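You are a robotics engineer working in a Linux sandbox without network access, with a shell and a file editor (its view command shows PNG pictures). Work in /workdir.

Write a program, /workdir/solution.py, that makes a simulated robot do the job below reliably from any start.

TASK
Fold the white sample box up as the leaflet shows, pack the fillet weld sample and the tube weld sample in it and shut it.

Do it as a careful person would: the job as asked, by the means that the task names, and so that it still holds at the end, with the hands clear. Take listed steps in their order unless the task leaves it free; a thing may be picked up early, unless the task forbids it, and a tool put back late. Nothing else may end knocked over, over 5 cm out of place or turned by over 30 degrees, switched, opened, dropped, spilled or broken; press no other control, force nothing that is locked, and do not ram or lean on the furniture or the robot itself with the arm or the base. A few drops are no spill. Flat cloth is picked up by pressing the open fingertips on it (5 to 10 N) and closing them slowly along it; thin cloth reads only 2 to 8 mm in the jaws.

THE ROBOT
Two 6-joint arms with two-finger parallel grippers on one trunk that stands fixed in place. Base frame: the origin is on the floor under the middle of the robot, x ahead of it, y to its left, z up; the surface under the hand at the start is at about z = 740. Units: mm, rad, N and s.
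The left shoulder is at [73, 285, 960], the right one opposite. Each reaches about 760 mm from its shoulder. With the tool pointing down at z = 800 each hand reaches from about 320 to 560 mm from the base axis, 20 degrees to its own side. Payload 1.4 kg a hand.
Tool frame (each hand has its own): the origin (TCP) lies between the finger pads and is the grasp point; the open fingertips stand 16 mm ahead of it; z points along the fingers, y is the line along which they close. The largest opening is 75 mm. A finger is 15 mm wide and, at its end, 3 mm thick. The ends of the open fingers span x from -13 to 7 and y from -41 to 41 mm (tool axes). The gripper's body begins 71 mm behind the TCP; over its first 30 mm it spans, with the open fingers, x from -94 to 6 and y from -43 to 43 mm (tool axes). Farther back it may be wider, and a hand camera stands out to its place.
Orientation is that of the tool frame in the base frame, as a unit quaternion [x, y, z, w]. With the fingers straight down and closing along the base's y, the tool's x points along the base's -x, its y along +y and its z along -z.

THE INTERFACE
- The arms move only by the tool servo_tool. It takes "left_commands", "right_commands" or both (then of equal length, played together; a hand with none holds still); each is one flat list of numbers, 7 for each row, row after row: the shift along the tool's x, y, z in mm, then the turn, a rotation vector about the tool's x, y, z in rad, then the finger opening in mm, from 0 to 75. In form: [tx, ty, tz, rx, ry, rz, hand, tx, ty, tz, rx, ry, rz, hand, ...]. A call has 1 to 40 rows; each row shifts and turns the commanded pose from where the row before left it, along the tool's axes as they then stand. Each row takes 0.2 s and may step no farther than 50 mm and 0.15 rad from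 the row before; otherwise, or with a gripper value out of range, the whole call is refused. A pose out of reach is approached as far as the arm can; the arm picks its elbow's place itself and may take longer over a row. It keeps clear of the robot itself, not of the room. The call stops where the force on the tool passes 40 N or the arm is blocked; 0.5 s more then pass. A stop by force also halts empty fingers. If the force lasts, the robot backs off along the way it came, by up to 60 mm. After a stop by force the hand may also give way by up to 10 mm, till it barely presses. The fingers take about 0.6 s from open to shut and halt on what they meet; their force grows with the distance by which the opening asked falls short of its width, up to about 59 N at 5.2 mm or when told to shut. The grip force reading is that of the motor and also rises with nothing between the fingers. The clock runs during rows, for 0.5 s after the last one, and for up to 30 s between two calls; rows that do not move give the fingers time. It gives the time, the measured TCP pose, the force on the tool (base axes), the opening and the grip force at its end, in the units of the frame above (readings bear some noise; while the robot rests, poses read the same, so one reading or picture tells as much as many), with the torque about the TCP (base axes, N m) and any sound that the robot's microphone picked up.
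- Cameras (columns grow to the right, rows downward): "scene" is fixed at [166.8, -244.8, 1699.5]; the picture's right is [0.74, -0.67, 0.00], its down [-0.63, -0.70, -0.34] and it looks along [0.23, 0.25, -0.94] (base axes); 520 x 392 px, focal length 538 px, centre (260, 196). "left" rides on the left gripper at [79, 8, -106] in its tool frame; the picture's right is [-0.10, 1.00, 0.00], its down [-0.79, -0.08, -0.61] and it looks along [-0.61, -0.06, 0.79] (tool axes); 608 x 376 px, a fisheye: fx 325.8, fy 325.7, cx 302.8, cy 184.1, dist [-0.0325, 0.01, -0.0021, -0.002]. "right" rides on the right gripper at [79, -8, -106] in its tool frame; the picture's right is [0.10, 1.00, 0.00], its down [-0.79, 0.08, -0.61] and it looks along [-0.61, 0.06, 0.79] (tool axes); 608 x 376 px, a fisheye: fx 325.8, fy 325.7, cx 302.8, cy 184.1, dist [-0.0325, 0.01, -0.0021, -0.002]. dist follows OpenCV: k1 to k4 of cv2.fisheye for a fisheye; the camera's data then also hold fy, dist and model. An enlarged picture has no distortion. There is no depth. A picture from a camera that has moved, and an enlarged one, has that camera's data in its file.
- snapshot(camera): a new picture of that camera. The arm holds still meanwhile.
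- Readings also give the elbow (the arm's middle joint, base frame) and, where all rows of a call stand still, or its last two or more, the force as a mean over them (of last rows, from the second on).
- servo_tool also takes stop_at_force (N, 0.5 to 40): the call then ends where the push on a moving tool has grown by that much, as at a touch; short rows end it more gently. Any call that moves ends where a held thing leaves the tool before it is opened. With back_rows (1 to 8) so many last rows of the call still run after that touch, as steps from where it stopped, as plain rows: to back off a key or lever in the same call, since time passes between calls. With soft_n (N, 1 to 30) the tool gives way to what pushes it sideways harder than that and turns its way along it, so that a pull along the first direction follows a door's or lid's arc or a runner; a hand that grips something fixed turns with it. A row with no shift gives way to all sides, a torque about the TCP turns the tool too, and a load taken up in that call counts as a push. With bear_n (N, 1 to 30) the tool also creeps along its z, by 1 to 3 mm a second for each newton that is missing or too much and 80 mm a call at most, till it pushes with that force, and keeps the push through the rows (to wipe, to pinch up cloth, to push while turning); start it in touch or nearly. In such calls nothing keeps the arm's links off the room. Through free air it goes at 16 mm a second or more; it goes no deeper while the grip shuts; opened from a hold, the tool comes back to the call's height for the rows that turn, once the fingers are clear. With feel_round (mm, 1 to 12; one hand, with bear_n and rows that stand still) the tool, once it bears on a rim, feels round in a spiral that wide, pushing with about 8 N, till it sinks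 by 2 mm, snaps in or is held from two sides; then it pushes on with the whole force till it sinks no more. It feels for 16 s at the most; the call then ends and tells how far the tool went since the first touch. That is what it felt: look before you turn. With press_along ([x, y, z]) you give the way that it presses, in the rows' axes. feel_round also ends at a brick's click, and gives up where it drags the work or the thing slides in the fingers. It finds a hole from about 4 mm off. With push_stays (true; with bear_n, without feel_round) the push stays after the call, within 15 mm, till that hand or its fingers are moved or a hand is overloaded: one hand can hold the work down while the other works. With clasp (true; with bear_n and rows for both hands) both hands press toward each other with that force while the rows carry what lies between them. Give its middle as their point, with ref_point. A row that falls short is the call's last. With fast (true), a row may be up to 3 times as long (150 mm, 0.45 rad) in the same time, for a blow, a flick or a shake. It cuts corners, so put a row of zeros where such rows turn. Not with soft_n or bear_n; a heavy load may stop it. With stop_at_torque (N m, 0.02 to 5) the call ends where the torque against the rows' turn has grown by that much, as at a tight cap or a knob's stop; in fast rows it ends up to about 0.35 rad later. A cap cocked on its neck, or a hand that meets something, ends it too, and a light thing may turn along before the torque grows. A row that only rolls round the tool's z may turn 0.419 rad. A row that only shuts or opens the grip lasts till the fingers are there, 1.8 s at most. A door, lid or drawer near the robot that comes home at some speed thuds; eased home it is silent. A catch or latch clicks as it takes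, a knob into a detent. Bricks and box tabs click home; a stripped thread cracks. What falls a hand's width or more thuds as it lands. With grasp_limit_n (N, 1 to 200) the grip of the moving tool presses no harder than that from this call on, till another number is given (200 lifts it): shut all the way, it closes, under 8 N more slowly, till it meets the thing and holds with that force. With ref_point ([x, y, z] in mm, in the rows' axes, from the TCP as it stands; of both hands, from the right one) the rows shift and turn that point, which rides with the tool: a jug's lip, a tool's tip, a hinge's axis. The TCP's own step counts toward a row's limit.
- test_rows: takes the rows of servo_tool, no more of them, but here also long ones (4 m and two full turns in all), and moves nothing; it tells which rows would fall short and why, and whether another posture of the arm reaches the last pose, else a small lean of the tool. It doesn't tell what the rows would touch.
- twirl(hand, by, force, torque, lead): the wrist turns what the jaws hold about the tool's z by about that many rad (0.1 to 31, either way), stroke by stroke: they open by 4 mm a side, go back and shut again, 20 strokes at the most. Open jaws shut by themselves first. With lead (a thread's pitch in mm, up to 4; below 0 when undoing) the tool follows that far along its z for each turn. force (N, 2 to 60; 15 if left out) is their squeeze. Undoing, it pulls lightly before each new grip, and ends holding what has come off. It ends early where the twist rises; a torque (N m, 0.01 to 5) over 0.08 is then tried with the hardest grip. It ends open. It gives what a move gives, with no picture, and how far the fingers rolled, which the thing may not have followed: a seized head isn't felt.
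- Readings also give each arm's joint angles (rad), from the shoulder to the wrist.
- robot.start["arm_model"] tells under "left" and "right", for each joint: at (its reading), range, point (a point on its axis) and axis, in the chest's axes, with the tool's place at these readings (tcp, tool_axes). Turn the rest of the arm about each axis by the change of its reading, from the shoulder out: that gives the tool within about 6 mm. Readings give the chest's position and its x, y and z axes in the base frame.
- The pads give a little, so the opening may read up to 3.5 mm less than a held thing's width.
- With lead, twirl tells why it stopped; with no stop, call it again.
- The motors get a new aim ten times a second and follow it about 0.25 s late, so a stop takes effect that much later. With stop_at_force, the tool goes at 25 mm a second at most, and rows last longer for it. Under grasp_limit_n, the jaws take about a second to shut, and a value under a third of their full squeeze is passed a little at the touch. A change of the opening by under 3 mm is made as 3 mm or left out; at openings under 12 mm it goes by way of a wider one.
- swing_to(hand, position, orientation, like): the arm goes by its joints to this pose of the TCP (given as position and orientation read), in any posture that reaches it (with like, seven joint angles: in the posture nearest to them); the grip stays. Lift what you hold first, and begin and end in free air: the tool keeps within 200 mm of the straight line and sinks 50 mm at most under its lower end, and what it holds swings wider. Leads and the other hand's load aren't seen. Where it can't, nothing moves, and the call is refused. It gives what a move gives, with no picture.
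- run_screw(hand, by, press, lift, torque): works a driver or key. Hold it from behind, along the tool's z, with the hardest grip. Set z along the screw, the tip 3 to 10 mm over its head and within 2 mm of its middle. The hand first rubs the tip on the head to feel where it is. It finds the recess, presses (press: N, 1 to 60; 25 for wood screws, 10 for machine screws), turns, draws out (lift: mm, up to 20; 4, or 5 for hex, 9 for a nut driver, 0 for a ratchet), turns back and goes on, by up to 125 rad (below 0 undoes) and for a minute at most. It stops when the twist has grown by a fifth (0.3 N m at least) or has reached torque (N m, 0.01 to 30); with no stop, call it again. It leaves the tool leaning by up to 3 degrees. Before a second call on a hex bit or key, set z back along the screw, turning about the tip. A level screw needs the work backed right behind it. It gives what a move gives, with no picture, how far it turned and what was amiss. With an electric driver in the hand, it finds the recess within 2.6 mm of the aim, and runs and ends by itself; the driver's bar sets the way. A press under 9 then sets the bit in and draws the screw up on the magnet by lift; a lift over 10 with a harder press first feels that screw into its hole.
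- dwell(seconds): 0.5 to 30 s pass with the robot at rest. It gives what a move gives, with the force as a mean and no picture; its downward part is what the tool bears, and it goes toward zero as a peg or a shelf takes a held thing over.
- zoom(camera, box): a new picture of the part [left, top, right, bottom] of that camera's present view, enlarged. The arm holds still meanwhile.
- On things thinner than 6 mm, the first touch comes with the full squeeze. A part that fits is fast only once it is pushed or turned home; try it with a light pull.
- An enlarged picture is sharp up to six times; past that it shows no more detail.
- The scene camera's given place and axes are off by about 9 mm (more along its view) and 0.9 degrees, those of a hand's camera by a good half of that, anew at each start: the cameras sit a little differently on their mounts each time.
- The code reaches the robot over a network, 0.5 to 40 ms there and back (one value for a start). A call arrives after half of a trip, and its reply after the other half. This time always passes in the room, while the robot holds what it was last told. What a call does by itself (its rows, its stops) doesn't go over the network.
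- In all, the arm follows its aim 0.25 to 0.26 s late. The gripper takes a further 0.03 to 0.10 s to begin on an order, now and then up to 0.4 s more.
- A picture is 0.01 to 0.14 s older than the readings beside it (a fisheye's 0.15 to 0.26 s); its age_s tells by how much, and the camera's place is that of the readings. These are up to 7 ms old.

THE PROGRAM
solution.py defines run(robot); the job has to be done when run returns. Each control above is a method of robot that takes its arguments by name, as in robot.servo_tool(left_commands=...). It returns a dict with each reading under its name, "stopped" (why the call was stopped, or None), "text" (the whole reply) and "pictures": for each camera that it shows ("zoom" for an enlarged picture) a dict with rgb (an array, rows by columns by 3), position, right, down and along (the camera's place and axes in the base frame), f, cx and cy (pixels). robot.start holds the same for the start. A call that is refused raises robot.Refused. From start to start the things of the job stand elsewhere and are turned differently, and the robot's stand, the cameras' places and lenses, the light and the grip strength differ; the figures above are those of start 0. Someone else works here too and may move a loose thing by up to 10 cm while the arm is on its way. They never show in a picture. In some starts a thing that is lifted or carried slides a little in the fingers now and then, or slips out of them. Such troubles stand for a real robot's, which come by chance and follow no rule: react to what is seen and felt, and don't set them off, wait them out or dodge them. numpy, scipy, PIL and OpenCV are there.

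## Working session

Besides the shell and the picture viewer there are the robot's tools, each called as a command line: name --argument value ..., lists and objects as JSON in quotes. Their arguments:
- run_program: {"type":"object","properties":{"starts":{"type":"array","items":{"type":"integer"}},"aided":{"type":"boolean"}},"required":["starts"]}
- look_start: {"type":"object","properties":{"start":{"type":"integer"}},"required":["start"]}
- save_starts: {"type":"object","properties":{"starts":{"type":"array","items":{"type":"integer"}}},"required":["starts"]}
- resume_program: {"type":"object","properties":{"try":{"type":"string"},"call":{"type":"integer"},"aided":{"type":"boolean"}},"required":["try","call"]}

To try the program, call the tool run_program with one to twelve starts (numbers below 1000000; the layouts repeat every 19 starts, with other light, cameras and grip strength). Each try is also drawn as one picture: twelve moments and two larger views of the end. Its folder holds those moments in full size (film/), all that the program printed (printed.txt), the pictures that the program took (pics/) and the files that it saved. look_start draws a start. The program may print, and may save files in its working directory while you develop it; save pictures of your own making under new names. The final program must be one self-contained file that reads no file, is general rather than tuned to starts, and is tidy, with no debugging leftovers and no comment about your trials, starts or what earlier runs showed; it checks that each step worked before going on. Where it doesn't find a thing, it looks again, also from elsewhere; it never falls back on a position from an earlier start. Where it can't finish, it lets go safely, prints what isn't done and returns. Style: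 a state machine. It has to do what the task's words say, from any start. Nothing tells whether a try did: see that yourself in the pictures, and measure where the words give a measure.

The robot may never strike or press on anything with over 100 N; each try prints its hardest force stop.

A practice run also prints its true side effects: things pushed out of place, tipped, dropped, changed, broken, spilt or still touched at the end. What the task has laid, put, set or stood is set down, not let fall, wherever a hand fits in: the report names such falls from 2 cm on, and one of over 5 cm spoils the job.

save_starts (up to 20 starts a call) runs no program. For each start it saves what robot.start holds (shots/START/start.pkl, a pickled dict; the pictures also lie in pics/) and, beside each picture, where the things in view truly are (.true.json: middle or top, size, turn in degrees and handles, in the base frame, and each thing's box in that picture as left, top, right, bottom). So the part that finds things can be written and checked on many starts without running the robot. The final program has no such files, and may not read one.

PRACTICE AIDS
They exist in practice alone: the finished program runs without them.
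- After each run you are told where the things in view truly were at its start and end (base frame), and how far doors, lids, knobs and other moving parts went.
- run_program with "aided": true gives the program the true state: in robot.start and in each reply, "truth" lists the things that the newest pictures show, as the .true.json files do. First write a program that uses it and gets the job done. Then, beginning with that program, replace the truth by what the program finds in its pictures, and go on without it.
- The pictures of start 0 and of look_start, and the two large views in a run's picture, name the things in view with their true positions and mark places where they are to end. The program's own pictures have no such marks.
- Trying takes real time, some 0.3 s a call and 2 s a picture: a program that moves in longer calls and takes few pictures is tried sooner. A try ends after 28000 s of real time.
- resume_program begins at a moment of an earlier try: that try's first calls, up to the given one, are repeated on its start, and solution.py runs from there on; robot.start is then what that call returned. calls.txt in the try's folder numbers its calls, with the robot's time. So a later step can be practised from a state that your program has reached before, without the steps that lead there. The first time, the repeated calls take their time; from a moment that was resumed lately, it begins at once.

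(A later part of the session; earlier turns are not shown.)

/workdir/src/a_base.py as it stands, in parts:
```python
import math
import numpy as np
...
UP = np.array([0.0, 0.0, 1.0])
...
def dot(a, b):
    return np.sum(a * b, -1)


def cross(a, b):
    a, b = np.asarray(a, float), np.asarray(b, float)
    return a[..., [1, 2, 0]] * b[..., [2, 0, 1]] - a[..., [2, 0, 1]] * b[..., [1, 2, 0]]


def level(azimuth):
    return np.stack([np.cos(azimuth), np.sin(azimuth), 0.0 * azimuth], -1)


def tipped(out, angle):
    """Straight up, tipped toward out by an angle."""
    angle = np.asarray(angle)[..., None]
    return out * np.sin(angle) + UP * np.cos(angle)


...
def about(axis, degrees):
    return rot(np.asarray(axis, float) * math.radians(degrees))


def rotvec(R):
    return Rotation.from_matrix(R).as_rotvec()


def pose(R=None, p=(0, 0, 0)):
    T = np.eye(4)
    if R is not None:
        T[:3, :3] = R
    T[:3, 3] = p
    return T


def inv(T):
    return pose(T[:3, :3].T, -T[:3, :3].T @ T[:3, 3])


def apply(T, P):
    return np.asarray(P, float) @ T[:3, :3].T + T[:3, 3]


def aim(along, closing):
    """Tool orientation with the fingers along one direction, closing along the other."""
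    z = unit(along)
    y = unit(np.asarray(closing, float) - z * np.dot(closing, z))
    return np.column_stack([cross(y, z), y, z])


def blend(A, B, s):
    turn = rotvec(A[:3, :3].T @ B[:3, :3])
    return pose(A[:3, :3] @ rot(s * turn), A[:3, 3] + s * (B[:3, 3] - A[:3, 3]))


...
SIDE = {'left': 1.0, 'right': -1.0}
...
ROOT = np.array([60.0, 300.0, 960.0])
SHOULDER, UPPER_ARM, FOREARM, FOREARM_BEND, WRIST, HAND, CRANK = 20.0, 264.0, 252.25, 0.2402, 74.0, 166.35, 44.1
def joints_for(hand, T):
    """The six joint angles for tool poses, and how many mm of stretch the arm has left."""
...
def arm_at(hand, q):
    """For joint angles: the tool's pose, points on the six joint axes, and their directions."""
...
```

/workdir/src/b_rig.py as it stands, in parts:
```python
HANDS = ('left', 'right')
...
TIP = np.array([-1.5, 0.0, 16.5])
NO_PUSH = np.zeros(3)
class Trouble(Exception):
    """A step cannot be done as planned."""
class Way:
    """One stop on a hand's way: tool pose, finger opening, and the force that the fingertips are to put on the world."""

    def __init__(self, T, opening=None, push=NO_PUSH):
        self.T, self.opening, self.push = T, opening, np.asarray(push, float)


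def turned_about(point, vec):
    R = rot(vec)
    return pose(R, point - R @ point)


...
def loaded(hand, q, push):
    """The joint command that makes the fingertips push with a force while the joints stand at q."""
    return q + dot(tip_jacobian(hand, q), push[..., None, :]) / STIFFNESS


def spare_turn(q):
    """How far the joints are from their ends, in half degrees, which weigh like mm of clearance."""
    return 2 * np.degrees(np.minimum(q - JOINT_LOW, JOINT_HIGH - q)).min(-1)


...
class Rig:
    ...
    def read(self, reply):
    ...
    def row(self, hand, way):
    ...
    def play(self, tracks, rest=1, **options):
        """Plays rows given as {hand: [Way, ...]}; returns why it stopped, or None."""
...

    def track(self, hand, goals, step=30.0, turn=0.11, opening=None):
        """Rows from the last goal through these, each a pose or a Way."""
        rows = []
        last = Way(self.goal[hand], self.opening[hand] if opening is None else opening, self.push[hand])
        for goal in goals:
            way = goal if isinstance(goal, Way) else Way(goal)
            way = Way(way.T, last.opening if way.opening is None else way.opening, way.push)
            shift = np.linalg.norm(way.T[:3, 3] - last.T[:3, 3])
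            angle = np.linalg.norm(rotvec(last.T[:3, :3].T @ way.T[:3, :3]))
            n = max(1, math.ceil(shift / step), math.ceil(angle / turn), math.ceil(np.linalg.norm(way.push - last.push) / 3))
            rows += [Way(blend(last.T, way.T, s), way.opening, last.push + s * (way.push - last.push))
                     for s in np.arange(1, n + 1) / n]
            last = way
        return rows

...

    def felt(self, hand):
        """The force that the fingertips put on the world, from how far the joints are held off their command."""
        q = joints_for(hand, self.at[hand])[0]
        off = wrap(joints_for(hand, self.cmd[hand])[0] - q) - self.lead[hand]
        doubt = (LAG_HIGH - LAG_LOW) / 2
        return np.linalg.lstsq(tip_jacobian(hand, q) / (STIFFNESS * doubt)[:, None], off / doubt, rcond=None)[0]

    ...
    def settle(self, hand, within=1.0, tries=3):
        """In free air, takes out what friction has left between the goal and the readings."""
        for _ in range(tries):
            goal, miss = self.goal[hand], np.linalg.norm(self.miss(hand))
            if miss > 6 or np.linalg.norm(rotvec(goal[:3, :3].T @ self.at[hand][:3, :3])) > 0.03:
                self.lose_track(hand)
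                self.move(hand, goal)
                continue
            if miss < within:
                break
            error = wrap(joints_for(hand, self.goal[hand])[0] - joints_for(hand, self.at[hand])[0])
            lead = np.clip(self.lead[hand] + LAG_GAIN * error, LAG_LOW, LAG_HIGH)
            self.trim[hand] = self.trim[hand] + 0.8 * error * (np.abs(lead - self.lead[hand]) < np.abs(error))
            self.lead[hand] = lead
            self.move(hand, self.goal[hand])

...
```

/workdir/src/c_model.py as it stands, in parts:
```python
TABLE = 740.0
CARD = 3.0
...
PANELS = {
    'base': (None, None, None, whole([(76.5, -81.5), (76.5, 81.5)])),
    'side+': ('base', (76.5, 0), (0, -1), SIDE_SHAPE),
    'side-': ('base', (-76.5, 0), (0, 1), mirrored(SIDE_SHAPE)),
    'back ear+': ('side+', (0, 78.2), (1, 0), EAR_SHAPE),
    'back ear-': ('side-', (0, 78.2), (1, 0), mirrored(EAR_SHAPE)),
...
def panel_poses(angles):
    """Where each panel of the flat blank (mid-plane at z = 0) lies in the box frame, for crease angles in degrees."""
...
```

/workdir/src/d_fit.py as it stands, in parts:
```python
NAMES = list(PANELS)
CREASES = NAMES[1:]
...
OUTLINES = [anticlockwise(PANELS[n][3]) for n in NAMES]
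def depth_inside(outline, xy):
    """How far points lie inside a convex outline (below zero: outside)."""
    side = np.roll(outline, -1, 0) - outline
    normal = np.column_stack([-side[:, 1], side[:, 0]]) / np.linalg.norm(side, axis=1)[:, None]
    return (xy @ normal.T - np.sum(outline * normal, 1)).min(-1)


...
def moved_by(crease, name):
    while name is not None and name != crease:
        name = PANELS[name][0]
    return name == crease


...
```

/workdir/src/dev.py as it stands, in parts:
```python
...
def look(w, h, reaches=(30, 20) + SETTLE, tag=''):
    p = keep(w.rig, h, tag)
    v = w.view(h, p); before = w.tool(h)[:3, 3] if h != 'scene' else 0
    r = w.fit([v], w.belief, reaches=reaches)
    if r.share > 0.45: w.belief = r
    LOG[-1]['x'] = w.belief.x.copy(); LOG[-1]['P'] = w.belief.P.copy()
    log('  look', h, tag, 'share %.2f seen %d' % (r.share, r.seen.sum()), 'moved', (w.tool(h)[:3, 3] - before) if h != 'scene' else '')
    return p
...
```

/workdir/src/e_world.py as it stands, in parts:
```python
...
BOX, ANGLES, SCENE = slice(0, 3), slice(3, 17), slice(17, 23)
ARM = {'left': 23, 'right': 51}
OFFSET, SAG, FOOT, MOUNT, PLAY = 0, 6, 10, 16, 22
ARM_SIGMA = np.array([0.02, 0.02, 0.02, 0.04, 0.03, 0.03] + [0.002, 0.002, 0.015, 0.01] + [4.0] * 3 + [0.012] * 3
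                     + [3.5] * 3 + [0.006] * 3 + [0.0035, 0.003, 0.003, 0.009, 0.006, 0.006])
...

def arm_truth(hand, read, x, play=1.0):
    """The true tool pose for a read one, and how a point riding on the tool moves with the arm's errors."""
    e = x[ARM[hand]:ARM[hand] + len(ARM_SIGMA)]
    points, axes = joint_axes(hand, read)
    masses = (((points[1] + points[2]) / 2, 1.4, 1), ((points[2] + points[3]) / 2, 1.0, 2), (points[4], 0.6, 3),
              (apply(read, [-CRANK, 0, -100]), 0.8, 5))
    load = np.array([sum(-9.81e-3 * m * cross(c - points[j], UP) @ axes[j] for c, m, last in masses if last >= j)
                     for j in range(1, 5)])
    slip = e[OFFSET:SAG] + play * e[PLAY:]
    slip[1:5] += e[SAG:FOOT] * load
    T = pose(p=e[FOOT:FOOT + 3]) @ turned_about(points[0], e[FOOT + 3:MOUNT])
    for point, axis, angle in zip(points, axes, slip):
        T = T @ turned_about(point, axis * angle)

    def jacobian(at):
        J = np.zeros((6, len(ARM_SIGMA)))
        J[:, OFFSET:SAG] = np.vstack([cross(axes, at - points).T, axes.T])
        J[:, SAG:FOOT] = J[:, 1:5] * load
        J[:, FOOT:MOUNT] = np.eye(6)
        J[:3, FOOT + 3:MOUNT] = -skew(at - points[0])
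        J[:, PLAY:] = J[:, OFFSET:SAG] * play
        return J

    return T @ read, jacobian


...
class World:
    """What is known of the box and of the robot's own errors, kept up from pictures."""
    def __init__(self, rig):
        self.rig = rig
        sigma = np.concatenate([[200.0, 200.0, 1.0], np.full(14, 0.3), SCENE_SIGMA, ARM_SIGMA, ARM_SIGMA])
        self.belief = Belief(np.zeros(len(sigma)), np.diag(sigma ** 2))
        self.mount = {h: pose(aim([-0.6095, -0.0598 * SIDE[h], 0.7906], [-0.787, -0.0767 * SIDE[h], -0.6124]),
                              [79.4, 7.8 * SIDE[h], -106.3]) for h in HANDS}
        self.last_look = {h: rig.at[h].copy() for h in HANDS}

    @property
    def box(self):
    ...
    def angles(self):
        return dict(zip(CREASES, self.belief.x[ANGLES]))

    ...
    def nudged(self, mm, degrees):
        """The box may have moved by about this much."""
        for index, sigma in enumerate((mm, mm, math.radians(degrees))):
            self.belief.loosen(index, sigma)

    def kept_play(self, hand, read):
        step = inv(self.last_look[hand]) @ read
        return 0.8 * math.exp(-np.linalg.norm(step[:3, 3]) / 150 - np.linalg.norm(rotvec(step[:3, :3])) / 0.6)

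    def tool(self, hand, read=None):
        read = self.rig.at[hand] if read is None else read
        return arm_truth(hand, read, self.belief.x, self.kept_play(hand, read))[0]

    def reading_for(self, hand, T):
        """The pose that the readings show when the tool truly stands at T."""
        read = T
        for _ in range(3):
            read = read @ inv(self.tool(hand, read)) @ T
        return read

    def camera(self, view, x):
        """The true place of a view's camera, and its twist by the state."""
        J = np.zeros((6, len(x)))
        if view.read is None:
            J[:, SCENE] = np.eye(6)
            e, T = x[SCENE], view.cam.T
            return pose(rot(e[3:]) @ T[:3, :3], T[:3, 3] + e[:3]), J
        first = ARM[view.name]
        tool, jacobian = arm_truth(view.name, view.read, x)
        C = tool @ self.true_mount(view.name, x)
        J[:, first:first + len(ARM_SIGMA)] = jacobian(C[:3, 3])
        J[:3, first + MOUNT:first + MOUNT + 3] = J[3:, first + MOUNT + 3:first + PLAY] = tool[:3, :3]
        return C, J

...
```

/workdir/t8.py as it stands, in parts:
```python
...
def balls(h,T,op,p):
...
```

```bash
cd /workdir; python3 - <<'E'
import re
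s=open('src/e_world.py').read()
old=s[s.index("def arm_truth("):s.index("    def jacobian(at):")]
new='''def joint_slip(hand, q, x, play):
    """How far the joints truly stand from their readings, and the weight's torque on the four that it bends."""
    e = x[ARM[hand]:ARM[hand] + len(ARM_SIGMA)]
    T, points, axes = arm_at(hand, q)
    p = np.moveaxis(points, -2, 0)
    masses = (((p[1] + p[2]) / 2, 1.4, 1), ((p[2] + p[3]) / 2, 1.0, 2), (p[4], 0.6, 3), (p[4] + 66 * T[..., :3, 2], 0.8, 5))
    load = np.stack([sum(-9.81e-3 * m * dot(cross(c - p[j], UP), axes[..., j, :]) for c, m, last in masses if last >= j)
                     for j in range(1, 5)], -1)
    slip = e[OFFSET:SAG] + play * e[PLAY:] + 0 * q
    slip[..., 1:5] += e[SAG:FOOT] * load
    return slip, load


def foot_error(hand, x):
    e = x[ARM[hand] + FOOT:ARM[hand] + MOUNT]
    return pose(p=e[:3]) @ turned_about(ROOT * [1, SIDE[hand], 1], e[3:])


def arm_truth(hand, read, x, play=1.0):
    """The true tool pose for a read one, and how a point riding on the tool moves with the arm's errors."""
    q = joints_for(hand, read)[0]
    slip, load = joint_slip(hand, q, x, play)
    points, axes = arm_at(hand, q)[1:]

'''
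s=s.replace(old,new).replace("    return T @ read, jacobian","    return foot_error(hand, x) @ arm_at(hand, q + slip)[0], jacobian")
old=s[s.index("    def reading_for("):s.index("    def camera(self")]
new='''    def joints(self, hand, T, play=0.0):
        """The joint readings at which the tool truly stands at T, and the arm's stretch left."""
        true, stretch = joints_for(hand, inv(foot_error(hand, self.belief.x)) @ T)
        q = true - joint_slip(hand, true, self.belief.x, play)[0]
        return true - joint_slip(hand, q, self.belief.x, play)[0], stretch

    def reading_for(self, hand, T):
        """The pose that the readings show when the tool truly stands at T."""
        rough = arm_at(hand, self.joints(hand, T)[0])[0]
        return arm_at(hand, self.joints(hand, T, self.kept_play(hand, rough))[0])[0]

'''
s=s.replace(old,new)
open('src/e_world.py','w').write(s)
E
cat > src/f_plan.py <<'E'


# Balls (x, y, z, radius) round one finger and round the gripper in the tool frame, and round the wrist at its knuckle.
FINGER_BALLS = np.array([(7, -9, 4, 5), (-4, 9, -3, 10), (0, 20, -58, 8), (-36, 16, -46, 9), (-58, 28, -78, 7)], float)
GRIPPER_BALLS = np.array([(x, s * y, z, r) for x, y, z, r in ((-15, 43, -94, 11), (-51, 33, -101, 8), (-98, 30, -74, 11))
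                          for s in (1, -1)] + [(-44, 0, -152, 30), (-54, 11, -159, 35), (88, 3, -129, 13), (40, 0, -116, 11)], float)
WRIST_BALLS = np.array([(73, 0, 0, 36), (53, 0, -43, 30), (8, 0, -64, 50)], float)
FOREARM_STOPS = np.array([0.2, 0.4, 0.6, 0.8, 1.0])
RADII = np.concatenate([FINGER_BALLS[:, 3], FINGER_BALLS[:, 3], GRIPPER_BALLS[:, 3], WRIST_BALLS[:, 3], [26, 26, 26, 30, 40]])
PAST_FINGERS = slice(2 * len(FINGER_BALLS), None)
PLATFORM = np.array([[-100.0, -450.0, 823.0], [164.0, 450.0, 865.0]])
LENS = np.array([82.0, 0.0, -116.0])
AMPLE = 25.0


def arm_balls(hand, q, opening):
    T, points, axes = arm_at(hand, q)
    shift = np.asarray(opening)[..., None, None] * [0, 0.5, 0] + np.zeros(q.shape[:-1] + (1, 3))
    local = np.concatenate([(FINGER_BALLS[:, :3] + shift) * [1, s, 1] for s in (1, -1)]
                           + [GRIPPER_BALLS[:, :3] * [1, SIDE[hand], 1] + 0 * shift], -2)
    elbow, wrist, knuckle = (points[..., k, None, :] for k in (2, 3, 4))
    ahead = -SIDE[hand] * axes[..., 4, None, :]
    return np.concatenate([local @ np.swapaxes(T[..., :3, :3], -1, -2) + T[..., None, :3, 3],
                           knuckle - WRIST_BALLS[:, :1] * ahead + WRIST_BALLS[:, 2:3] * (knuckle - wrist) / WRIST,
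                           wrist + FOREARM_STOPS[:, None] * (elbow - wrist)], -2)


def outside(excess):
    """The distance from a box, given how far a point lies beyond each pair of its faces."""
    return np.linalg.norm(np.maximum(excess, 0), axis=-1) + np.minimum(excess.max(-1), 0)


def trunk_gap(balls):
    platform = outside(np.maximum(PLATFORM[0] - balls, balls - PLATFORM[1]))
    post = outside(np.stack([np.hypot(balls[..., 0] - ROOT[0], np.abs(balls[..., 1]) - ROOT[1]) - 57,
                             np.maximum(balls[..., 2] - 1023, 880 - balls[..., 2])], -1))
    return (np.minimum(platform, post) - RADII).min(-1)


def arms_gap(one, other):
    """The least gap between one arm along its whole way and each pose of the other."""
    a = one.reshape(-1, 3)
    square = dot(a, a) + dot(other, other)[..., None] - 2 * other @ a.T
    gaps = np.sqrt(np.maximum(square, 0)) - np.tile(RADII, len(a) // len(RADII))
    return (gaps.min(-1) - RADII).min(-1) + 6


def gripper_gap(points, opening):
    """How far points in the tool frame are from the fingers, the gripper's body and its camera."""
    x, y, z = np.moveaxis(points, -1, 0)
    across = np.abs(y) - opening / 2
    back, thick = np.interp(z, (-62, -8, 16), (-75, -24, -13)), np.interp(z, (-62, -8, 16), (33, 9, 3.5))
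    finger = np.maximum.reduce([x - 7, 0.8 * (back - x), -across, 0.93 * (across - thick), z - 16, -62 - z])
    body = np.maximum.reduce([x - 7, -94 - x, np.abs(y) - np.maximum(45, opening / 2 + 36), z + 62, -200 - z])
    return np.minimum.reduce([finger, body, np.linalg.norm(points - LENS, axis=-1) - 24])


def panel_points(outline, spacing=9.0):
    low, high = outline.min(0), outline.max(0)
    grid = np.stack(np.meshgrid(*(np.linspace(a, b, 2 + int((b - a) / spacing)) for a, b in zip(low, high))), -1).reshape(-1, 2)
    flat = np.vstack([grid[depth_inside(outline, grid) > -0.1], outline])
    return np.column_stack([flat, np.zeros(len(flat))])


PANEL_POINTS = dict(zip(NAMES, map(panel_points, OUTLINES)))


def card_points(angles, but=()):
    """Points on the panels that stand up from the table, in the box frame."""
    points = np.vstack([apply(T, PANEL_POINTS[name]) for name, T in panel_poses(angles).items() if name not in but])
    return points[points[:, 2] > 6]


class Poses:
    """Poses of one hand in the base frame, with how much room the arm has at each."""

    def __init__(self, world, hand, T, opening, push):
        self.hand, self.T, self.opening = hand, T, opening + np.zeros(len(T))
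        self.q, stretch = world.joints(hand, T)
        asked = loaded(hand, self.q, push + np.zeros((len(T), 3)))
        self.read, self.asked = arm_balls(hand, self.q, self.opening), arm_balls(hand, asked, self.opening)
        self.true = arm_balls(hand, joints_for(hand, T)[0], self.opening)
        bend = np.minimum(self.q[:, 2], asked[:, 2]) - FOREARM_BEND
        self.room = np.minimum.reduce([4 * stretch, np.degrees(bend) - 5, spare_turn(self.q), spare_turn(asked) + 4,
                                       trunk_gap(self.read) - 3, trunk_gap(self.asked) - 3,
                                       (self.true[:, :, 2] - RADII - TABLE)[:, PAST_FINGERS].min(1)])

    def pick(self, index):
        part = copy.copy(self)
        for name, value in vars(self).items():
            setattr(part, name, value if name == 'hand' else value[index])
        return part

    def gap_to(self, points, ease=0.0):
        """The room left to these points of the base frame; ease is added for light things that are meant to be near."""
        if not len(points):
            return np.full(len(self.T), AMPLE)
        local = (points - self.T[:, None, :3, 3]) @ self.T[:, :3, :3]
        arm, radii = self.true[:, -10:], RADII[-10:]
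        square = dot(points, points) + dot(arm, arm)[..., None] - 2 * arm @ points.T
        gap = np.minimum(gripper_gap(local, self.opening[:, None]).min(1), (np.sqrt(np.abs(square.min(-1))) - radii).min(1))
        return gap + ease

    def gap_from(self, other):
        """The room between each of these poses and all of the other hand's."""
        return np.minimum(arms_gap(other.asked, self.asked) - 6, arms_gap(other.true, self.true) - 14)


def tightness(room):
    """What little room costs; none at all rules a pose out."""
    return np.where(room > 0, np.maximum(AMPLE - room, 0) ** 2 / AMPLE, np.inf)
E
sed -i 's/^import math$/import copy\nimport math/' src/a_base.py
cat > t13.py <<'E'
exec(open('viz.py').read())
class R0: at={h:np.eye(4) for h in HANDS}
w=World(R0());rng=np.random.default_rng(0)
w.belief.x[23:]=rng.normal(size=56)*np.r_[ARM_SIGMA,ARM_SIGMA]
T=pose(aim([.2,.1,-1],[0,1,0]),[400,100,780])
for h in HANDS:
    w.last_look[h]=T
    r=w.reading_for(h,T);print((w.tool(h,r)-T)[:3,3]*100,r[:3,3])
d=pickle.load(open('runs/015_start3/map.pkl','rb'));print(len(d),d[0].keys())
q=joints_for('left',T)[0];p,a=arm_at('left',q)[1:];print(-SIDE['left']*a[4], tipped(level(-q[0]),q[1:4].sum()+np.pi/2))
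E
python3 t13.py; cat t8.py | head -20; grep -n "def joint_axes" -A16 tmp/src_old/a_base.py
```

```text
[ 0.9 -1.   0.9] [414.4  99.9 797.3]
[ 0.9 -0.3 -0.8] [397.6  84.5 782.2]
410 dict_keys(['kind', 'A', 'B', 'text', 'at', 'cmd', 'width'])
[-0.8  0.5 -0.1] [-0.8  0.5 -0.1]
exec(open('viz.py').read())
from scipy.optimize import least_squares
D=pickle.load(open('runs/015_start3/map.pkl','rb'))
def balls(h,T,op,p):
    S=[];N=[]
    for s in (1,-1):
        for x,y,z,r in ((-2,1,10,6),(-3,3,-2,9),(-10,6,-22,14),(-8,12,-50,15),(-32,12,-48,16),(-58,14,-62,16)): S.append((x,s*(op/2+y),z,r+p[0]));N.append('finger')
        for x in (-14,-44,-74): S.append((x,s*p[1],-86,20+p[2]));N.append('body%d'%x)
    S+=[(-44,0,-120,p[3]),(-44,0,-166,p[4]),(p[5],8*SIDE[h],p[6],p[7]),(45,4*SIDE[h],-120,p[8])];N+=['motor','knuckle','cam','stalk']
    S=np.array(S,float);S[:,:3]=apply(T,S[:,:3])
    pts,ax=joint_axes(h,joints_for(h,T)[0])
    L=[(*pts[3],p[9]),(*(pts[3]+pts[4])/2,p[10]),(*(pts[4]+ax[4]*p[12]),p[13])]+[(*(pts[3]+(pts[2]-pts[3])*s),p[11]) for s in (.2,.4,.6,.8,1)];N+=['wrist','link','pitch']+['fore']*5
    return np.vstack([S,L]),N
def dist(d,T,p):
    a,N=balls('left',T,d['width']['left'] if d['kind']=='hand' else 75,p)
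    if d['kind']=='body':
        lo=np.array([-100,-450,p[15]]);hi=np.array([p[14],450,p[16]])
        e=np.maximum(lo-a[:,:3],a[:,:3]-hi);g=np.linalg.norm(np.maximum(e,0),axis=1)+np.minimum(e.max(1),0)-a[:,3]
        return g.min(),N[g.argmin()]
    b,_=balls('right',d['cmd']['right'],d['width']['right'],p)
82:def joint_axes(hand, q):
83-    """Points on the six joint axes and their directions, in the base frame."""
84-    s = SIDE[hand]
85-    out = np.array([math.cos(q[0]), -s * math.sin(q[0]), 0.0])
86-    across = np.cross(UP, out)
87-
88-    def leaning(angle):
89-        return out * math.sin(angle) + UP * math.cos(angle)
90-
91-    root = np.array([60.0, 300.0 * s, 960.0])
92-    shoulder = root + 20.0 * out
93-    elbow = shoulder + UPPER_ARM * leaning(q[1])
94-    wrist = elbow + FOREARM * leaning(q[1] + q[2] - FOREARM_BEND)
95-    link = leaning(q[1] + q[2] + q[3])
96-    knuckle = wrist + WRIST * link
97-    tool = link * math.sin(q[4]) - s * across * math.cos(q[4])
98-    return (np.array([root, shoulder, elbow, wrist, knuckle, knuckle]),
```

```bash
cd /workdir; sed -n 98,102p tmp/src_old/a_base.py; cat > t13.py <<'E'
exec(open('t8.py').read().split('p0=np.array')[0])
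for sg in (1,-1):
    WRIST_BALLS[:,0]*=sg
    g=[];b=[]
    for d,T in C:
        A=arm_balls('left',joints_for('left',T)[0],d['width']['left'])
        if d['kind']=='hand':
            B=arm_balls('right',joints_for('right',d['at']['right'])[0],d['width']['right']);g.append(arms_gap(A,B[None])[0])
        else: b.append(trunk_gap(A))
    print(sg,np.percentile(g,[0,5,25,50,75,95,100]),np.percentile(b,[0,5,25,50,75,95,100]))
E
python3 t13.py
```

```text
    return (np.array([root, shoulder, elbow, wrist, knuckle, knuckle]),
            np.array([UP, across, across, across, np.cross(across, link), tool]))
1 [-10.6  -6.7  -2.5   0.    2.5   6.7  12. ] [-17.6  -6.   -1.5   0.1   2.5  11.2  27.6]
-1 [-15.2  -3.5   0.5   4.6  13.9  41.   61.4] [-47.4 -17.3  -3.7  -0.8   1.5  10.8  27.6]
```

```bash
cd /workdir; ls runs/013_start16; grep -l "pry(" exp*.py; sed -n '/^def run/,$p' runs/013_start16/solution.py 2>/dev/null | cut -c1-220; cut -c1-200 runs/013_start16/log.txt | head -50
```

```text
calls.txt
data.pkl
film
film.png
log.txt
pics
printed.txt
solution.py
def run(robot):
    rig, w, _ = restore(robot, '008_start16/ck_hover.pkl'); h = 'left'
    rig.move('right', Way(rig.goal['right'], push=(3, 0, -12)))
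    pry(w, h, 76.5, (1, 0), 58.5, 0, lean(180, 10, 90), 40, 7, 3, 28, show=1)
    w.nudged(2, 1); w.expect('side+', truth(rig.reply)['right side']['now'], 1)
    rig.move('right', Way(rig.goal['right'], push=(-3, 0, -12)))
    rig.move(h, at_box(w, h, (0, 150, 120), lean(0, 0, 90)))
    pry(w, h, 76.5, (-1, 0), 58.5, 40, lean(0, 20, 90), 0, 7, 3, 28, show=1)
  look left  share 0.91 seen 149 moved [-1.1 -0.7 -1.9]
down left tip [143.4  -0.7   2.4] miss [-2.2  0.7 -2.2] felt [-0.1  0.1 -3.1] F [ 0.7  1.2 -5.1]  |  box=[275.0, 36.0, 741.0] 1.0 tilt 0
load left tip [130.1  -1.1   3.2] miss [ 1.8  1.1 -3.3] felt [-6.6  0.4 -2.7] F [-10.1   2.1  -2.9]  |  box=[275.0, 36.0, 741.0] 1.0 tilt 0
a=4 left tip [130.2  -0.8   3.8] miss [0.5 0.7 2. ] felt [-6.9  0.1  1.3] F [-9.7  2.   1.7]  |  box=[275.0, 36.0, 741.0] 1.0 tilt 0
a=8 left tip [130.   -0.1   8.5] miss [0.1 0.1 0.9] felt [-6.9 -0.   0.9] F [-7.9  0.1  2.5]  | side+=5 box=[275.0, 36.0, 741.0] 1.0 tilt 0
a=12 left tip [129.2   0.1  12.8] miss [ 0.2 -0.1  0.4] felt [-7.2 -0.   2.6] F [-11.8   1.9   1.6]  | side+=10 box=[275.0, 36.0, 741.0] 1.0 tilt 0
a=16 left tip [128.9   0.3  15.3] miss [-0.6 -0.4  1.5] felt [-7.5 -0.2  2.7] F [-10.9   3.5   2.2]  | side+=12 box=[275.0, 36.0, 741.0] 1.0 tilt 0
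a=20 left tip [128.2   0.6  17.4] miss [-1.2 -0.6  2.9] felt [-7.7 -0.4  2.9] F [-12.3   0.8   3. ]  | side+=15 box=[275.0, 36.0, 741.0] 1.0 tilt 0
a=24 left tip [127.5   0.6  20.8] miss [-1.9 -0.6  3.1] felt [-8.2 -0.5  3.2] F [-11.1   2.1   2.1]  | side+=18 box=[275.0, 36.0, 741.0] 1.0 tilt 0
a=28 left tip [126.5   0.8  23. ] miss [-2.9 -0.9  2.9] felt [-6.5 -1.7  5.8] F [-10.8   1.6   1.5]  | side+=21 box=[275.0, 36.0, 741.0] 1.0 tilt 0
off left tip [148.    1.2  60. ] miss [-3.6 -1.  -1.3] felt [  1.3   0.7 -10.6] F [ 3.  -2.8 -0.1]  | side+=5 box=[275.0, 36.0, 741.0] 1.0 tilt 0
  look left  share 0.75 seen 293 moved [-0.8 -1.8  0.2]
down left tip [-81.6  83.7  69.9] miss [-56.2 -43.7 -70.7] felt [ -3.2 -28.2  83.3] F [ 1.2 -0.5 -0.9]  | side+=5 box=[275.0, 36.0, 741.0] 1.0 tilt 0
load left tip [-52.   86.4  69.5] miss [-75.1 -45.7 -69.3] felt [-18.6 -35.7 114.3] F [ 1.7 -2.2 -0.8]  | side+=5 box=[275.0, 36.0, 741.0] 1.0 tilt 0
a=4 left tip [-41.3  75.1  82.5] miss [-84.3 -34.6 -76. ] felt [ -9.2 -27.8  93.3] F [ 1.8 -1.   1. ]  | side+=5 box=[275.0, 36.0, 741.0] 1.0 tilt 0
a=8 left tip [-36.4  74.8  87.7] miss [-88.5 -34.2 -77.3] felt [  0.3 -22.7  74.5] F [ 4.6 -4.  -1.1]  | side+=5 box=[275.0, 36.0, 741.0] 1.0 tilt 0
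a=12 left tip [-29.5  71.3  89.6] miss [-94.3 -30.6 -75.4] felt [  6.4 -17.3  53.5] F [ 2.3 -1.8 -1. ]  | side+=5 box=[275.0, 36.0, 741.0] 1.0 tilt 0
a=16 left tip [-25.4  69.2  90.9] miss [-97.5 -28.5 -73.2] felt [ 10.9 -11.5  25.8] F [ 2.4 -1.4  0.9]  | side+=5 box=[275.0, 36.0, 741.0] 1.0 tilt 0
a=20 left tip [-22.8  70.1  89.5] miss [-99.  -29.1 -68.7] felt [11.9 -7.9  1.9] F [ 0.7  1.  -0.3]  | side+=5 box=[275.0, 36.0, 741.0] 1.0 tilt 0
a=24 left tip [-22.7  71.6  86.9] miss [-98.  -30.3 -63.1] felt [  9.6  -3.2 -21.7] F [ 1.4 -1.6 -0.3]  | side+=5 box=[275.0, 36.0, 741.0] 1.0 tilt 0
a=28 left tip [-19.2  70.6  87. ] miss [-99.9 -29.3 -59.8] felt [  4.3   1.2 -44.2] F [ 2.3 -1.4  0. ]  | side+=5 box=[275.0, 36.0, 741.0] 1.0 tilt 0
off left tip [-70.4  82.3 134. ] miss [-70.6 -42.4 -74.4] felt [ -2.4 -26.5  80.4] F [-2.   1.7 -1.1]  | side+=5 box=[275.0, 36.0, 741.0] 1.0 tilt 0
```

```bash
cd /workdir; python3 - <<'E'
s=open('src/b_rig.py').read()
s=s.replace('''    def __init__(self, T, opening=None, push=NO_PUSH):
        self.T, self.opening, self.push = T, opening, np.asarray(push, float)
''','''    def __init__(self, T, opening=None, push=NO_PUSH, pace=30.0):
        self.T, self.opening, self.push, self.pace = T, opening, np.asarray(push, float), pace
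''').replace('''"""One stop on a hand's way: tool pose, finger opening, and the force that the fingertips are to put on the world."""''',
'''"""A stop on a hand's way: tool pose, finger opening, the force to put on the world, and mm a row to get there."""''')
old=s[s.index("    def track(self"):s.index("    def felt(")]
new='''    def track(self, hand, ways):
        """Rows from the last goal through these stops."""
        rows = []
        last = Way(self.goal[hand], self.opening[hand], self.push[hand])
        for way in ways:
            opening = last.opening if way.opening is None else way.opening
            shift = np.linalg.norm(way.T[:3, 3] - last.T[:3, 3]) + abs(opening - last.opening) / 2
            angle = np.linalg.norm(rotvec(last.T[:3, :3].T @ way.T[:3, :3]))
            n = math.ceil(max(1, shift / way.pace, angle / 0.12, np.linalg.norm(way.push - last.push) / 2.5))
            rows += [Way(blend(last.T, way.T, s), last.opening + s * (opening - last.opening), last.push + s * (way.push - last.push))
                     for s in np.arange(1, n + 1) / n]
            last = rows[-1]
        return rows

    def move(self, hand, *ways, rest=1, **options):
        return self.play({hand: self.track(hand, ways)}, rest, **options)

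'''
s=s.replace(old,new).replace("self.move(hand, goal)","self.move(hand, Way(goal))").replace("self.move(hand, self.goal[hand])","self.move(hand, Way(self.goal[hand]))")
open('src/b_rig.py','w').write(s)
E
cat > src/g_crew.py <<'E'


OTHER = {'left': 'right', 'right': 'left'}
STANDBY = {h: pose(aim(-UP, [0, 1, 0]), [290, 330 * SIDE[h], 950]) for h in HANDS}
HOLD_FORCE = 18.0
NO_POINTS = np.zeros((0, 3))


def finger_at(place, R, opening=0.0, finger=0):
    """The tool pose that puts the end of one finger's pad (finger 1 or -1, or 0 for between them) at a place."""
    return pose(R, place - R @ (TIP + [0, finger * opening / 2, -0.5]))


def holding_turns():
    """Orientations for a shut hand that presses down, and what each costs."""
    turns, costs = [], []
    for lean in (0, 18, 32, 45):
        for toward in np.arange(0, 360, 30) if lean else (0,):
            for roll in np.radians(np.arange(0, 360, 30)):
                turns.append(about(level(math.radians(toward)), lean) @ aim(-UP, level(roll)))
                costs.append((lean / 22) ** 2)
    return np.array(turns), np.array(costs)


HOLD_TURNS, HOLD_COSTS = holding_turns()


class Stroke:
    """One way of doing a move: a hand, its stops in the box frame from above the work to clear of it, and a cost."""

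    def __init__(self, hand, ways, cost):
        self.hand, self.ways, self.cost = hand, ways, cost


class Hold:
    """A shut hand that presses the card on the table; T is its true pose in the box frame."""

    def __init__(self, hand, T):
        self.hand, self.T, self.anchor = hand, T, None


class Crew:
    """Both hands at work on the box: one holds it down while the other makes strokes."""

    def __init__(self, world):
        self.world, self.rig = world, world.rig
        self.hold = None

    def poses(self, hand, ways):
        B = self.world.box
        return Poses(self.world, hand, B @ np.array([w.T for w in ways]), np.array([w.opening for w in ways], float),
                     np.array([w.push for w in ways]) @ B[:3, :3].T)

    def readings(self, hand, ways):
        B = self.world.box
        return [Way(self.world.reading_for(hand, B @ w.T), w.opening, B[:3, :3] @ w.push, w.pace) for w in ways]

    def card(self, but=(), **changes):
        return apply(self.world.box, card_points({**self.world.angles, **changes}, but))

    def holds(self, hand, spots, card):
        """The ways to hold at these spots that are free of everything but the other hand: box poses, Poses, costs."""
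        T = np.zeros((len(spots), len(HOLD_TURNS), 4, 4))
        T[..., :3, :3], T[..., 3, 3] = HOLD_TURNS, 1
        T[..., :3, 3] = np.array([(x, y, CARD + 1) for x, y, _ in spots])[:, None] - HOLD_TURNS @ TIP
        T, cost = T.reshape(-1, 4, 4), (np.array([spot[2] for spot in spots])[:, None] + HOLD_COSTS).ravel() + 6
        if self.hold and self.hold.hand == hand:
            near = [c for x, y, c in spots if np.linalg.norm(apply(self.hold.T, TIP)[:2] - (x, y)) < 5]
            if near:
                T, cost = np.concatenate([T, [self.hold.T]]), np.append(cost, near[0])
        poses = Poses(self.world, hand, self.world.box @ T, 0.0, -HOLD_FORCE * UP)
        keep = np.argsort(cost + tightness(poses.room))[:min(700, np.sum(poses.room > 0))]
        poses = poses.pick(keep)
        poses.room = np.minimum.reduce([poses.room, poses.gap_to(card, 4), poses.gap_to(self.world.clutter)])
        free = poses.room > 0
        return T[keep][free], poses.pick(free), cost[keep][free]

    def choose(self, strokes, spots, worked, sweep=()):
        """The roomiest stroke with a hold to go with it; worked names the panels that it touches, sweep their angles."""
        card = self.card(worked)
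        swept = np.vstack([self.card()] + [self.card([n for n in NAMES if n not in worked], **angles) for angles in sweep])
        ranked = []
        for stroke in strokes:
            poses = self.poses(stroke.hand, stroke.ways)
            room = poses.room.min()
            if room > 0:
                room = min(room, poses.gap_to(card, 12).min(), poses.gap_to(self.world.clutter).min())
            if room > 0:
                ranked.append((stroke.cost + tightness(room), room, stroke, poses))
        best, holds = (np.inf, None, None), {}
        for own, room, stroke, poses in sorted(ranked, key=lambda entry: entry[0])[:14]:
            if own >= best[0]:
                break
            if not spots:
                return own, stroke, None
            hand = OTHER[stroke.hand]
            if hand not in holds:
                holds[hand] = self.holds(hand, spots, swept)
            T, held, cost = holds[hand]
            if len(T):
                total = own + cost + tightness(np.minimum(held.room, held.gap_from(poses)))
                if total.min() < best[0]:
                    best = (total.min(), stroke, Hold(hand, T[total.argmin()]))
        return best

    def standing(self, hand):
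        return Poses(self.world, hand, self.world.tool(hand, self.rig.goal[hand])[None], self.rig.opening[hand], self.rig.push[hand])

    def route(self, hand, goal, opening):
        """The roomiest of a few ways through free air to a true pose: its room and its rows."""
        start, other = self.world.tool(hand, self.rig.goal[hand]), self.standing(OTHER[hand])
        card, best = self.card(), (-np.inf, None)
        raised = [[pose(p=(0, 0, max(0, TABLE + height - T[2, 3]))) @ T for T in (start, goal)] for height in (130, 190, 260)]
        for via in [[]] + raised + [[a, STANDBY[hand], b] for a, b in raised]:
            stops, stretch = joints_for(hand, np.array([start] + via + [goal]))
            if stretch[1:].min() < 0:
                continue
            q = []
            for a, b in zip(stops, stops[1:]):
                T = arm_at(hand, np.linspace(a, b, 9))[0]
                shift = np.linalg.norm(np.diff(T[:, :3, 3], axis=0), axis=1).max()
                turn = np.linalg.norm(rotvec(np.swapaxes(T[:-1, :3, :3], 1, 2) @ T[1:, :3, :3]), axis=1).max()
                q += list(np.linspace(a, b, 1 + math.ceil(8 * max(shift / 36, turn / 0.12, 1e-3)))[1:])
            poses = Poses(self.world, hand, arm_at(hand, np.array(q))[0], max(opening, self.rig.opening[hand]), NO_PUSH)
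            room = np.minimum.reduce([poses.room + 8, poses.gap_to(card), poses.gap_to(self.world.clutter), poses.gap_from(other) + 6,
                                      poses.true[:, :, 2].min(1) - TABLE])
            spare = (room - np.minimum(min(room[0], room[-1]) - 1, 18)).min()
            if spare > best[0] and room.min() > 0:
                best = (spare, [Way(T, opening) for T in arm_at(hand, poses.q)[0]])
            if best[0] >= 0:
                break
        return best

    def travel(self, hand, goal, opening):
        spare, rows = self.route(hand, goal, opening)
        if spare < 0 and not self.hold and goal is not STANDBY[hand]:
            self.withdraw(OTHER[hand])
            spare, rows = self.route(hand, goal, opening)
        if rows is None:
            raise Trouble(f'no free way for the {hand} hand')
        stop = self.rig.play({hand: rows}, rest=2)
        if stop:
            raise Trouble(f'the {hand} hand was stopped on its way: {stop}')

    def withdraw(self, hand):
        if np.linalg.norm(self.world.tool(hand)[:3, 3] - STANDBY[hand][:3, 3]) > 25:
            self.travel(hand, STANDBY[hand], self.rig.opening[hand])

    def over(self, hold, height):
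        return pose(p=(0, 0, height)) @ hold.T

    def take_hold(self, hold):
        hand = hold.hand
        self.withdraw(OTHER[hand])
        self.travel(hand, self.world.box @ self.over(hold, 70), 0.0)
        self.world.look(hand)
        self.rig.move(hand, *self.readings(hand, [Way(self.over(hold, 8), 0.0, pace=20), Way(hold.T, 0.0, -3 * UP, 4)]))
        hold.anchor, self.hold = self.rig.at[hand].copy(), hold
        self.rig.move(hand, Way(hold.anchor, 0.0, -HOLD_FORCE * UP))
        self.world.nudged(2.0, 0.8)

    def let_go(self):
        if self.hold:
            hold, self.hold = self.hold, None
            self.rig.move(hold.hand, Way(hold.anchor, 0.0), *self.readings(hold.hand, [Way(self.over(hold, 8), 0.0, pace=4),
                                                                                       Way(self.over(hold, 70), 0.0, pace=20)]))
            self.world.nudged(2.0, 0.8)

    def prepare(self, strokes, spots, worked, sweep=()):
        """Chooses a stroke, has the box held for it and brings the working hand to its first stop."""
        cost, stroke, hold = self.choose(strokes, spots, worked, sweep)
        if stroke is None:
            raise Trouble(f'no room to work on the {worked[0]}')
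        if not (hold and self.hold and hold.hand == self.hold.hand and np.array_equal(hold.T, self.hold.T)):
            self.let_go()
            if hold:
                self.take_hold(hold)
            else:
                self.withdraw(OTHER[stroke.hand])
        self.travel(stroke.hand, self.world.box @ stroke.ways[0].T, stroke.ways[0].opening)
        self.world.look(stroke.hand)
        return stroke

    def perform(self, hand, ways, **options):
        """Plays stops given in the box frame; the holding hand leans against the working one's push."""
        tracks = {hand: self.rig.track(hand, self.readings(hand, ways))}
        if self.hold:
            tracks[self.hold.hand] = [Way(self.hold.anchor, 0.0, -HOLD_FORCE * UP - 0.4 * row.push * [1, 1, 0]) for row in tracks[hand]]
        stop = self.rig.play(tracks, **options)
        if stop:
            raise Trouble(f'the {hand} hand was stopped at its work: {stop}')
E
cat > src/h_strokes.py <<'E'


CREASE_MOMENT, EAR_MOMENT = 200.0, 75.0  # N mm


def grips(out, leans, slants):
    """Hands and orientations that close along out: hand, R, the finger on that side, cost.

    With a lean the fingertips lead against out; with a slant they lead sideways."""
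    across = cross(out, UP)
    for hand in HANDS:
        for finger in (1, -1):
            for lean, lean_cost in leans:
                for slant, slant_cost in slants:
                    yield hand, about(across, -lean) @ about(out, slant) @ aim(-UP, finger * out), finger, lean_cost + slant_cost


def both_ways(*pairs):
    return [(0, 0.0)] + [(s * value, cost) for value, cost in pairs for s in (1, -1)]


class Flap:
    """Panels that turn about a crease on the table; places are (along the crease, from the crease to the edge, cost)."""

    def __init__(self, crease, places):
        point, axis = PANELS[crease][1:3]
        self.crease, self.places = crease, places
        self.hinge, self.axis = np.array([*point, CARD / 2]), np.array([*axis, 0.0])
        self.out = cross(UP, self.axis)
        self.panels = [name for name in NAMES if moved_by(crease, name)]

    def turned(self, angle, outward, upward):
        return about(self.axis, angle) @ (outward * self.out + upward * UP)

    def place(self, along, angle, radius, above=0.0):
        return self.hinge + along * np.abs(self.axis) + self.turned(angle, radius, above)

    def sweep(self, top):
        return [{self.crease: angle} for angle in np.arange(top, 0, -25)]

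    def pry_strokes(self, top, force, opening=40.0):
        """The pad of one finger grips the cut edge by friction and turns up with it."""
        strokes = []
        for hand, R, finger, cost in grips(self.out, [(10, 0.0)], both_ways((12, 1.0), (24, 4.0))):
            for along, length, place_cost in self.places:
                def way(angle, radius, above, push=(0, 0), pace=6.0):
                    T = finger_at(self.place(along, angle, radius, above - CARD / 2), about(self.axis, angle) @ R, opening, finger)
                    return Way(T, opening, self.turned(angle, *push), pace)

                lift = CREASE_MOMENT / length
                ways = [way(0, length + 6, 45), way(0, length + 7, 10, pace=15), way(0, length + 6, 0, (0, -2), 4),
                        way(0, length - 3, 0, (-force, -2), 3)]
                ways += [way(a, length - 4, 2, (-force, lift * min(1, a / 12)), 4) for a in np.linspace(0, top, 7)[1:]]
                ways += [way(top, length - 4, 2), way(top, length + 12, 2), way(0, length + 10, 45 + length * top / 120, pace=15)]
                strokes.append(Stroke(hand, ways, cost + place_cost))
        return strokes

    def raise_strokes(self, start, top, opening=32.0):
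        """One finger gets behind the lifted edge and takes the flap round to an angle."""
        strokes = []
        for hand, R, finger, cost in grips(self.out, [(10, 0.0), (20, 1.0)], both_ways((12, 0.5), (24, 2.0))):
            for along, length, place_cost in self.places:
                def way(angle, radius, push=NO_PUSH, pace=8.0, shift=(0, 0)):
                    place = self.place(along, angle, radius, -CARD / 2) + self.turned(0, *shift)
                    return Way(finger_at(place, R, opening, finger), opening, push, pace)

                def radius(angle):
                    return length - np.interp(angle, (0, 45, 90, 140), (4, 14, 16, 21))

                def push(angle):
                    along_arc = self.turned(angle, 0, CREASE_MOMENT / radius(angle))
                    inward = self.turned(0, -CREASE_MOMENT / 40 * 58 / length, 0)
                    return along_arc + np.interp(angle, (15, 80), (1, 0)) * (inward - along_arc)

                low = max(0.0, start - math.degrees(14 / length))
                edge = length * (math.cos(math.radians(start)) - math.cos(math.radians(low)))
                ways = [way(low, length, shift=(edge + 9, 50)), way(low, length, shift=(edge + 9, 8), pace=15),
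                        way(low, length, -(low == 0) * 1.5 * UP, 4, (edge + 8, 0))]
                ways += [way(a, radius(a), push(a), 5 if a < 30 else 8) for a in np.linspace(low + 2, top, 2 + int((top - low) / 14))]
                back = min(max(start, rest_after(top)), top) - 12
                ways += [way(a, radius(a) + 2, push(a) * (a - back) / (top - back) * 0.6, 14) for a in np.linspace(top, back, 4)[1:]]
                ways += [way(back, length + 6, pace=14, shift=(6, 0)), way(back, length + 6, shift=(6, 35))]
                strokes.append(Stroke(hand, ways, cost + place_cost))
        return strokes


def rest_after(angle):
    """Where a crease comes to rest after it was bent this far."""
    return max(0.57 * (angle - 12), angle - 63, 0.0)


def ear_strokes(out, along, side, start, gap, height=34.0):
    """One finger takes the ear round its crease, then both pinch it to the side wall."""
    strokes = []
    hinge = (76.5 + height / math.tan(math.radians(side))) * out + 78.2 * along + height * UP
    sign = dot(cross(UP, out), along)
    slants = [(-sign * slant, cost) for slant, cost in ((0, 0.0), (15, 0.0), (28, 1.5), (-15, 1.5))]
    for hand, R, finger, cost in grips(out, both_ways((10, 1.5), (20, 5.0)), slants):
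        def way(place, opening, push=NO_PUSH, pace=9.0):
            return Way(finger_at(place, R, opening, -finger), opening, push, pace)

        def round_by(angle, strength=1.0, rise=0.0, pace=9.0):
            M = about(UP, sign * angle)
            return way(hinge + 42 * M @ along + rise * UP, 66.0, -strength * EAR_MOMENT / 42 * M @ out, pace)

        first = min(start - 38, 55)
        pinch = (79.0 - gap) * out + (78.2 - 39) * along + height * UP
        ways = [round_by(first, 0, 55), round_by(first, 0, pace=15)]
        ways += [round_by(a) for a in np.linspace(first + 25, 112, 5)]
        ways += [way(pinch - 10 * out + 6 * along, gap + 20, -along + out, 5), way(pinch, gap, -0.6 * along, 3), way(pinch, gap, -0.6 * along)]
        ways += [round_by(112, 0.4), round_by(80, 0), round_by(55, 0), round_by(55, 0, 55, 20)]
        strokes.append(Stroke(hand, ways, cost))
    return strokes


SIDES = {s: Flap('side' + s, [(0, 58.5, 0.5), (28, 58.5, 0), (-28, 58.5, 0), (55, 58.5, 1), (-55, 58.5, 1)]) for s in '+-'}
FRONT = Flap('front', [(0, 120.5, 0), (42, 123.0, 1), (-42, 123.0, 1)])
E
python3 - <<'E'
s=open('/workdir/src/e_world.py').read()
s=s.replace("        self.last_look = {h: rig.at[h].copy() for h in HANDS}\n","        self.last_look = {h: rig.at[h].copy() for h in HANDS}\n        self.clutter = np.zeros((0, 3))\n")
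open('/workdir/src/e_world.py','w').write(s)
E
cat > t14.py <<'E'
exec(open('viz.py').read())
import time
class R0: at={h:np.eye(4) for h in HANDS}
w=World(R0());c=Crew(w)
X,Y=np.eye(3)[:2]
def desc(r):
    cost,s,h=r
    if s is None: return 'NONE'
    T=s.ways[2].T
    return '%.0f %s z%s x%s'%(cost,s.hand[0],(T[:3,2]*10).round().astype(int),(T[:3,0]*10).round().astype(int))+(' hold %s z%s'%(apply(h.T,TIP)[:2].round(),(h.T[:3,2]*10).round().astype(int)) if h else '')
def jobs():
    A={}
    for s,sg in (('+',1),('-',-1)):
        F=SIDES[s];spots=[(-sg*x,y,abs(y)/40) for x in (5,35) for y in (-60,-30,0,30,60)]
        yield 'pry'+s,dict(A),(F.pry_strokes(28,7),spots,F.panels,F.sweep(25))
        yield 'raise'+s,dict(A),(F.raise_strokes(4,140),spots,F.panels,F.sweep(140))
        A['side'+s]=77
    for e,sy in (('back',1),('front',-1)):
        for s,sg in (('+',1),('-',-1)):
            n=e+' ear'+s;spots=[(-sg*x,-sy*y,y/60) for x in (-20,10,35) for y in (20,55,105)]
            yield n,dict(A),(ear_strokes(sg*X,sy*Y,77,-8,25),spots,[n,'side'+s],[{n:a} for a in (45,90,150)])
            A[n]=90
    spots=[(x,y,0) for x in (-25,0,25) for y in (-30,10,45)]
    yield 'pryF',dict(A),(FRONT.pry_strokes(28,4.5),spots,FRONT.panels,FRONT.sweep(25))
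    yield 'raiseF',dict(A),(FRONT.raise_strokes(8,88),spots,FRONT.panels,FRONT.sweep(88))
if __name__=='__main__':
    w.belief.x[:3]=[float(sys.argv[1]),float(sys.argv[2]),math.radians(float(sys.argv[3]))]
    for n,A,args in jobs():
        w.belief.x[ANGLES]=[A.get(k,0) for k in CREASES];t=time.time()
        print(n,desc(c.choose(*args)),'%.1fs'%(time.time()-t))
E
python3 t14.py 375 14 35; python3 t14.py 365 40 15
```

```text
pry+ 7 l z[ -2   0 -10] x[ 0 10  0] hold [-35.   0.] z[  3  -2 -10] 1.4s
raise+ 7 l z[ -2   0 -10] x[ 0 10  0] hold [-35.   0.] z[  3   0 -10] 2.5s
pry- 9 r z[  2   0 -10] x[ 0 10  0] hold [ 5. 60.] z[  0  -3 -10] 1.6s
raise- 8 r z[  2   2 -10] x[ 0 10  2] hold [35. 30.] z[  3  -2 -10] 2.4s
back ear+ 7 l z[  0  -3 -10] x[ 0 10 -3] hold [-35. -55.] z[  0   0 -10] 1.6s
back ear- NONE 0.1s
front ear+ 13 r z[ 3  0 -9] x[ 0 10  0] hold [ 20. 105.] z[  0  -3 -10] 0.7s
front ear- 8 r z[ 0  5 -9] x[0 9 5] hold [-20.  20.] z[  0   0 -10] 1.3s
pryF 7 r z[  0   2 -10] x[-10   0   0] hold [25. 10.] z[  0  -3 -10] 0.9s
raiseF 11 r z[ 4  3 -9] x[-9  1 -4] hold [ 0. 45.] z[  0   0 -10] 1.6s
pry+ 8 l z[ -2  -2 -10] x[ 0 10 -2] hold [-35.   0.] z[  3  -2 -10] 1.3s
raise+ 7 l z[ -2  -2 -10] x[ 0 10 -2] hold [-35.   0.] z[  3   0 -10] 2.5s
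pry- 15 r z[ 2  4 -9] x[ 1 -9 -4] hold [ 5. 60.] z[  0   0 -10] 1.6s
raise- 13 r z[ 2  4 -9] x[-1  9  4] hold [5. 0.] z[  0   0 -10] 2.7s
back ear+ 8 l z[  0  -3 -10] x[ 0 10 -3] hold [-35. -55.] z[ -2   3 -10] 1.9s
back ear- NONE 0.1s
front ear+ 9 r z[  2   3 -10] x[ 0 10  3] hold [-10. 105.] z[  0   0 -10] 1.7s
front ear- 9 r z[ 0  5 -9] x[0 9 5] hold [-20.  20.] z[  0   0 -10] 1.5s
pryF 7 r z[  0   2 -10] x[-10   0   0] hold [25. 10.] z[  0  -3 -10] 1.1s
raiseF 9 r z[ 2  3 -9] x[-10   1  -2] hold [ 0. 45.] z[  0   0 -10] 1.3s
```

```bash
cd /workdir; python3 - <<'E'
s=open('src/h_strokes.py').read()
s=s.replace("return way(hinge + 42 * M @ along + rise * UP, 66.0, -strength","opening = np.interp(angle, (20, 90), (6, 62))\n            return way(hinge + 42 * M @ along + rise * UP, opening, -strength")
open('src/h_strokes.py','w').write(s)
E
cat >> t14.py <<'E'
def why(name):
    for n,A,args in jobs():
        if n!=name: continue
        w.belief.x[ANGLES]=[A.get(k,0) for k in CREASES];rows=[]
        for s in args[0]:
            p=c.poses(s.hand,s.ways);B=w.box
            asked=loaded(s.hand,p.q,np.array([x.push for x in s.ways])@B[:3,:3].T)
            parts=dict(bend=np.degrees(np.minimum(p.q[:,2],asked[:,2])-FOREARM_BEND)-5,turn=spare_turn(p.q),turnA=spare_turn(asked)+4,trunk=trunk_gap(p.read)-3,trunkA=trunk_gap(p.asked)-3,card=p.gap_to(c.card(args[2]),12))
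            T=s.ways[2].T
            rows.append((-min(v.min() for v in parts.values()),'%s z%s x%s '%(s.hand[0],(T[:3,2]*10).round().astype(int),(T[:3,0]*10).round().astype(int))+' '.join('%s %.0f@%d'%(k,v.min(),v.argmin()) for k,v in parts.items() if v.min()<25)))
        for r in sorted(rows)[:5]: print(r[1])
if len(sys.argv)>4: why(sys.argv[4])
E
python3 t14.py 375 14 35 "back ear-" | tail -10
```

```text
back ear- 10 l z[ -2   0 -10] x[ 0 10  0] hold [  10. -105.] z[  0   3 -10] 1.5s
front ear+ 12 r z[  2   0 -10] x[  0 -10   0] hold [ 20. 105.] z[  0  -3 -10] 1.4s
front ear- 8 r z[ 0  5 -9] x[0 9 5] hold [-20.  20.] z[  0   0 -10] 1.3s
pryF 7 r z[  0   2 -10] x[-10   0   0] hold [25. 10.] z[  0  -3 -10] 0.9s
raiseF 11 r z[ 4  3 -9] x[-9  1 -4] hold [ 0. 45.] z[  0   0 -10] 1.5s
l z[-3  0 -9] x[ 0 10  0] 
l z[ -2   0 -10] x[ 0 10  0] 
l z[  0   3 -10] x[ 0 10  3] 
l z[ -2   3 -10] x[ 0 10  3] 
r z[-3  3 -9] x[ 1 10  2] turn 24@13
```

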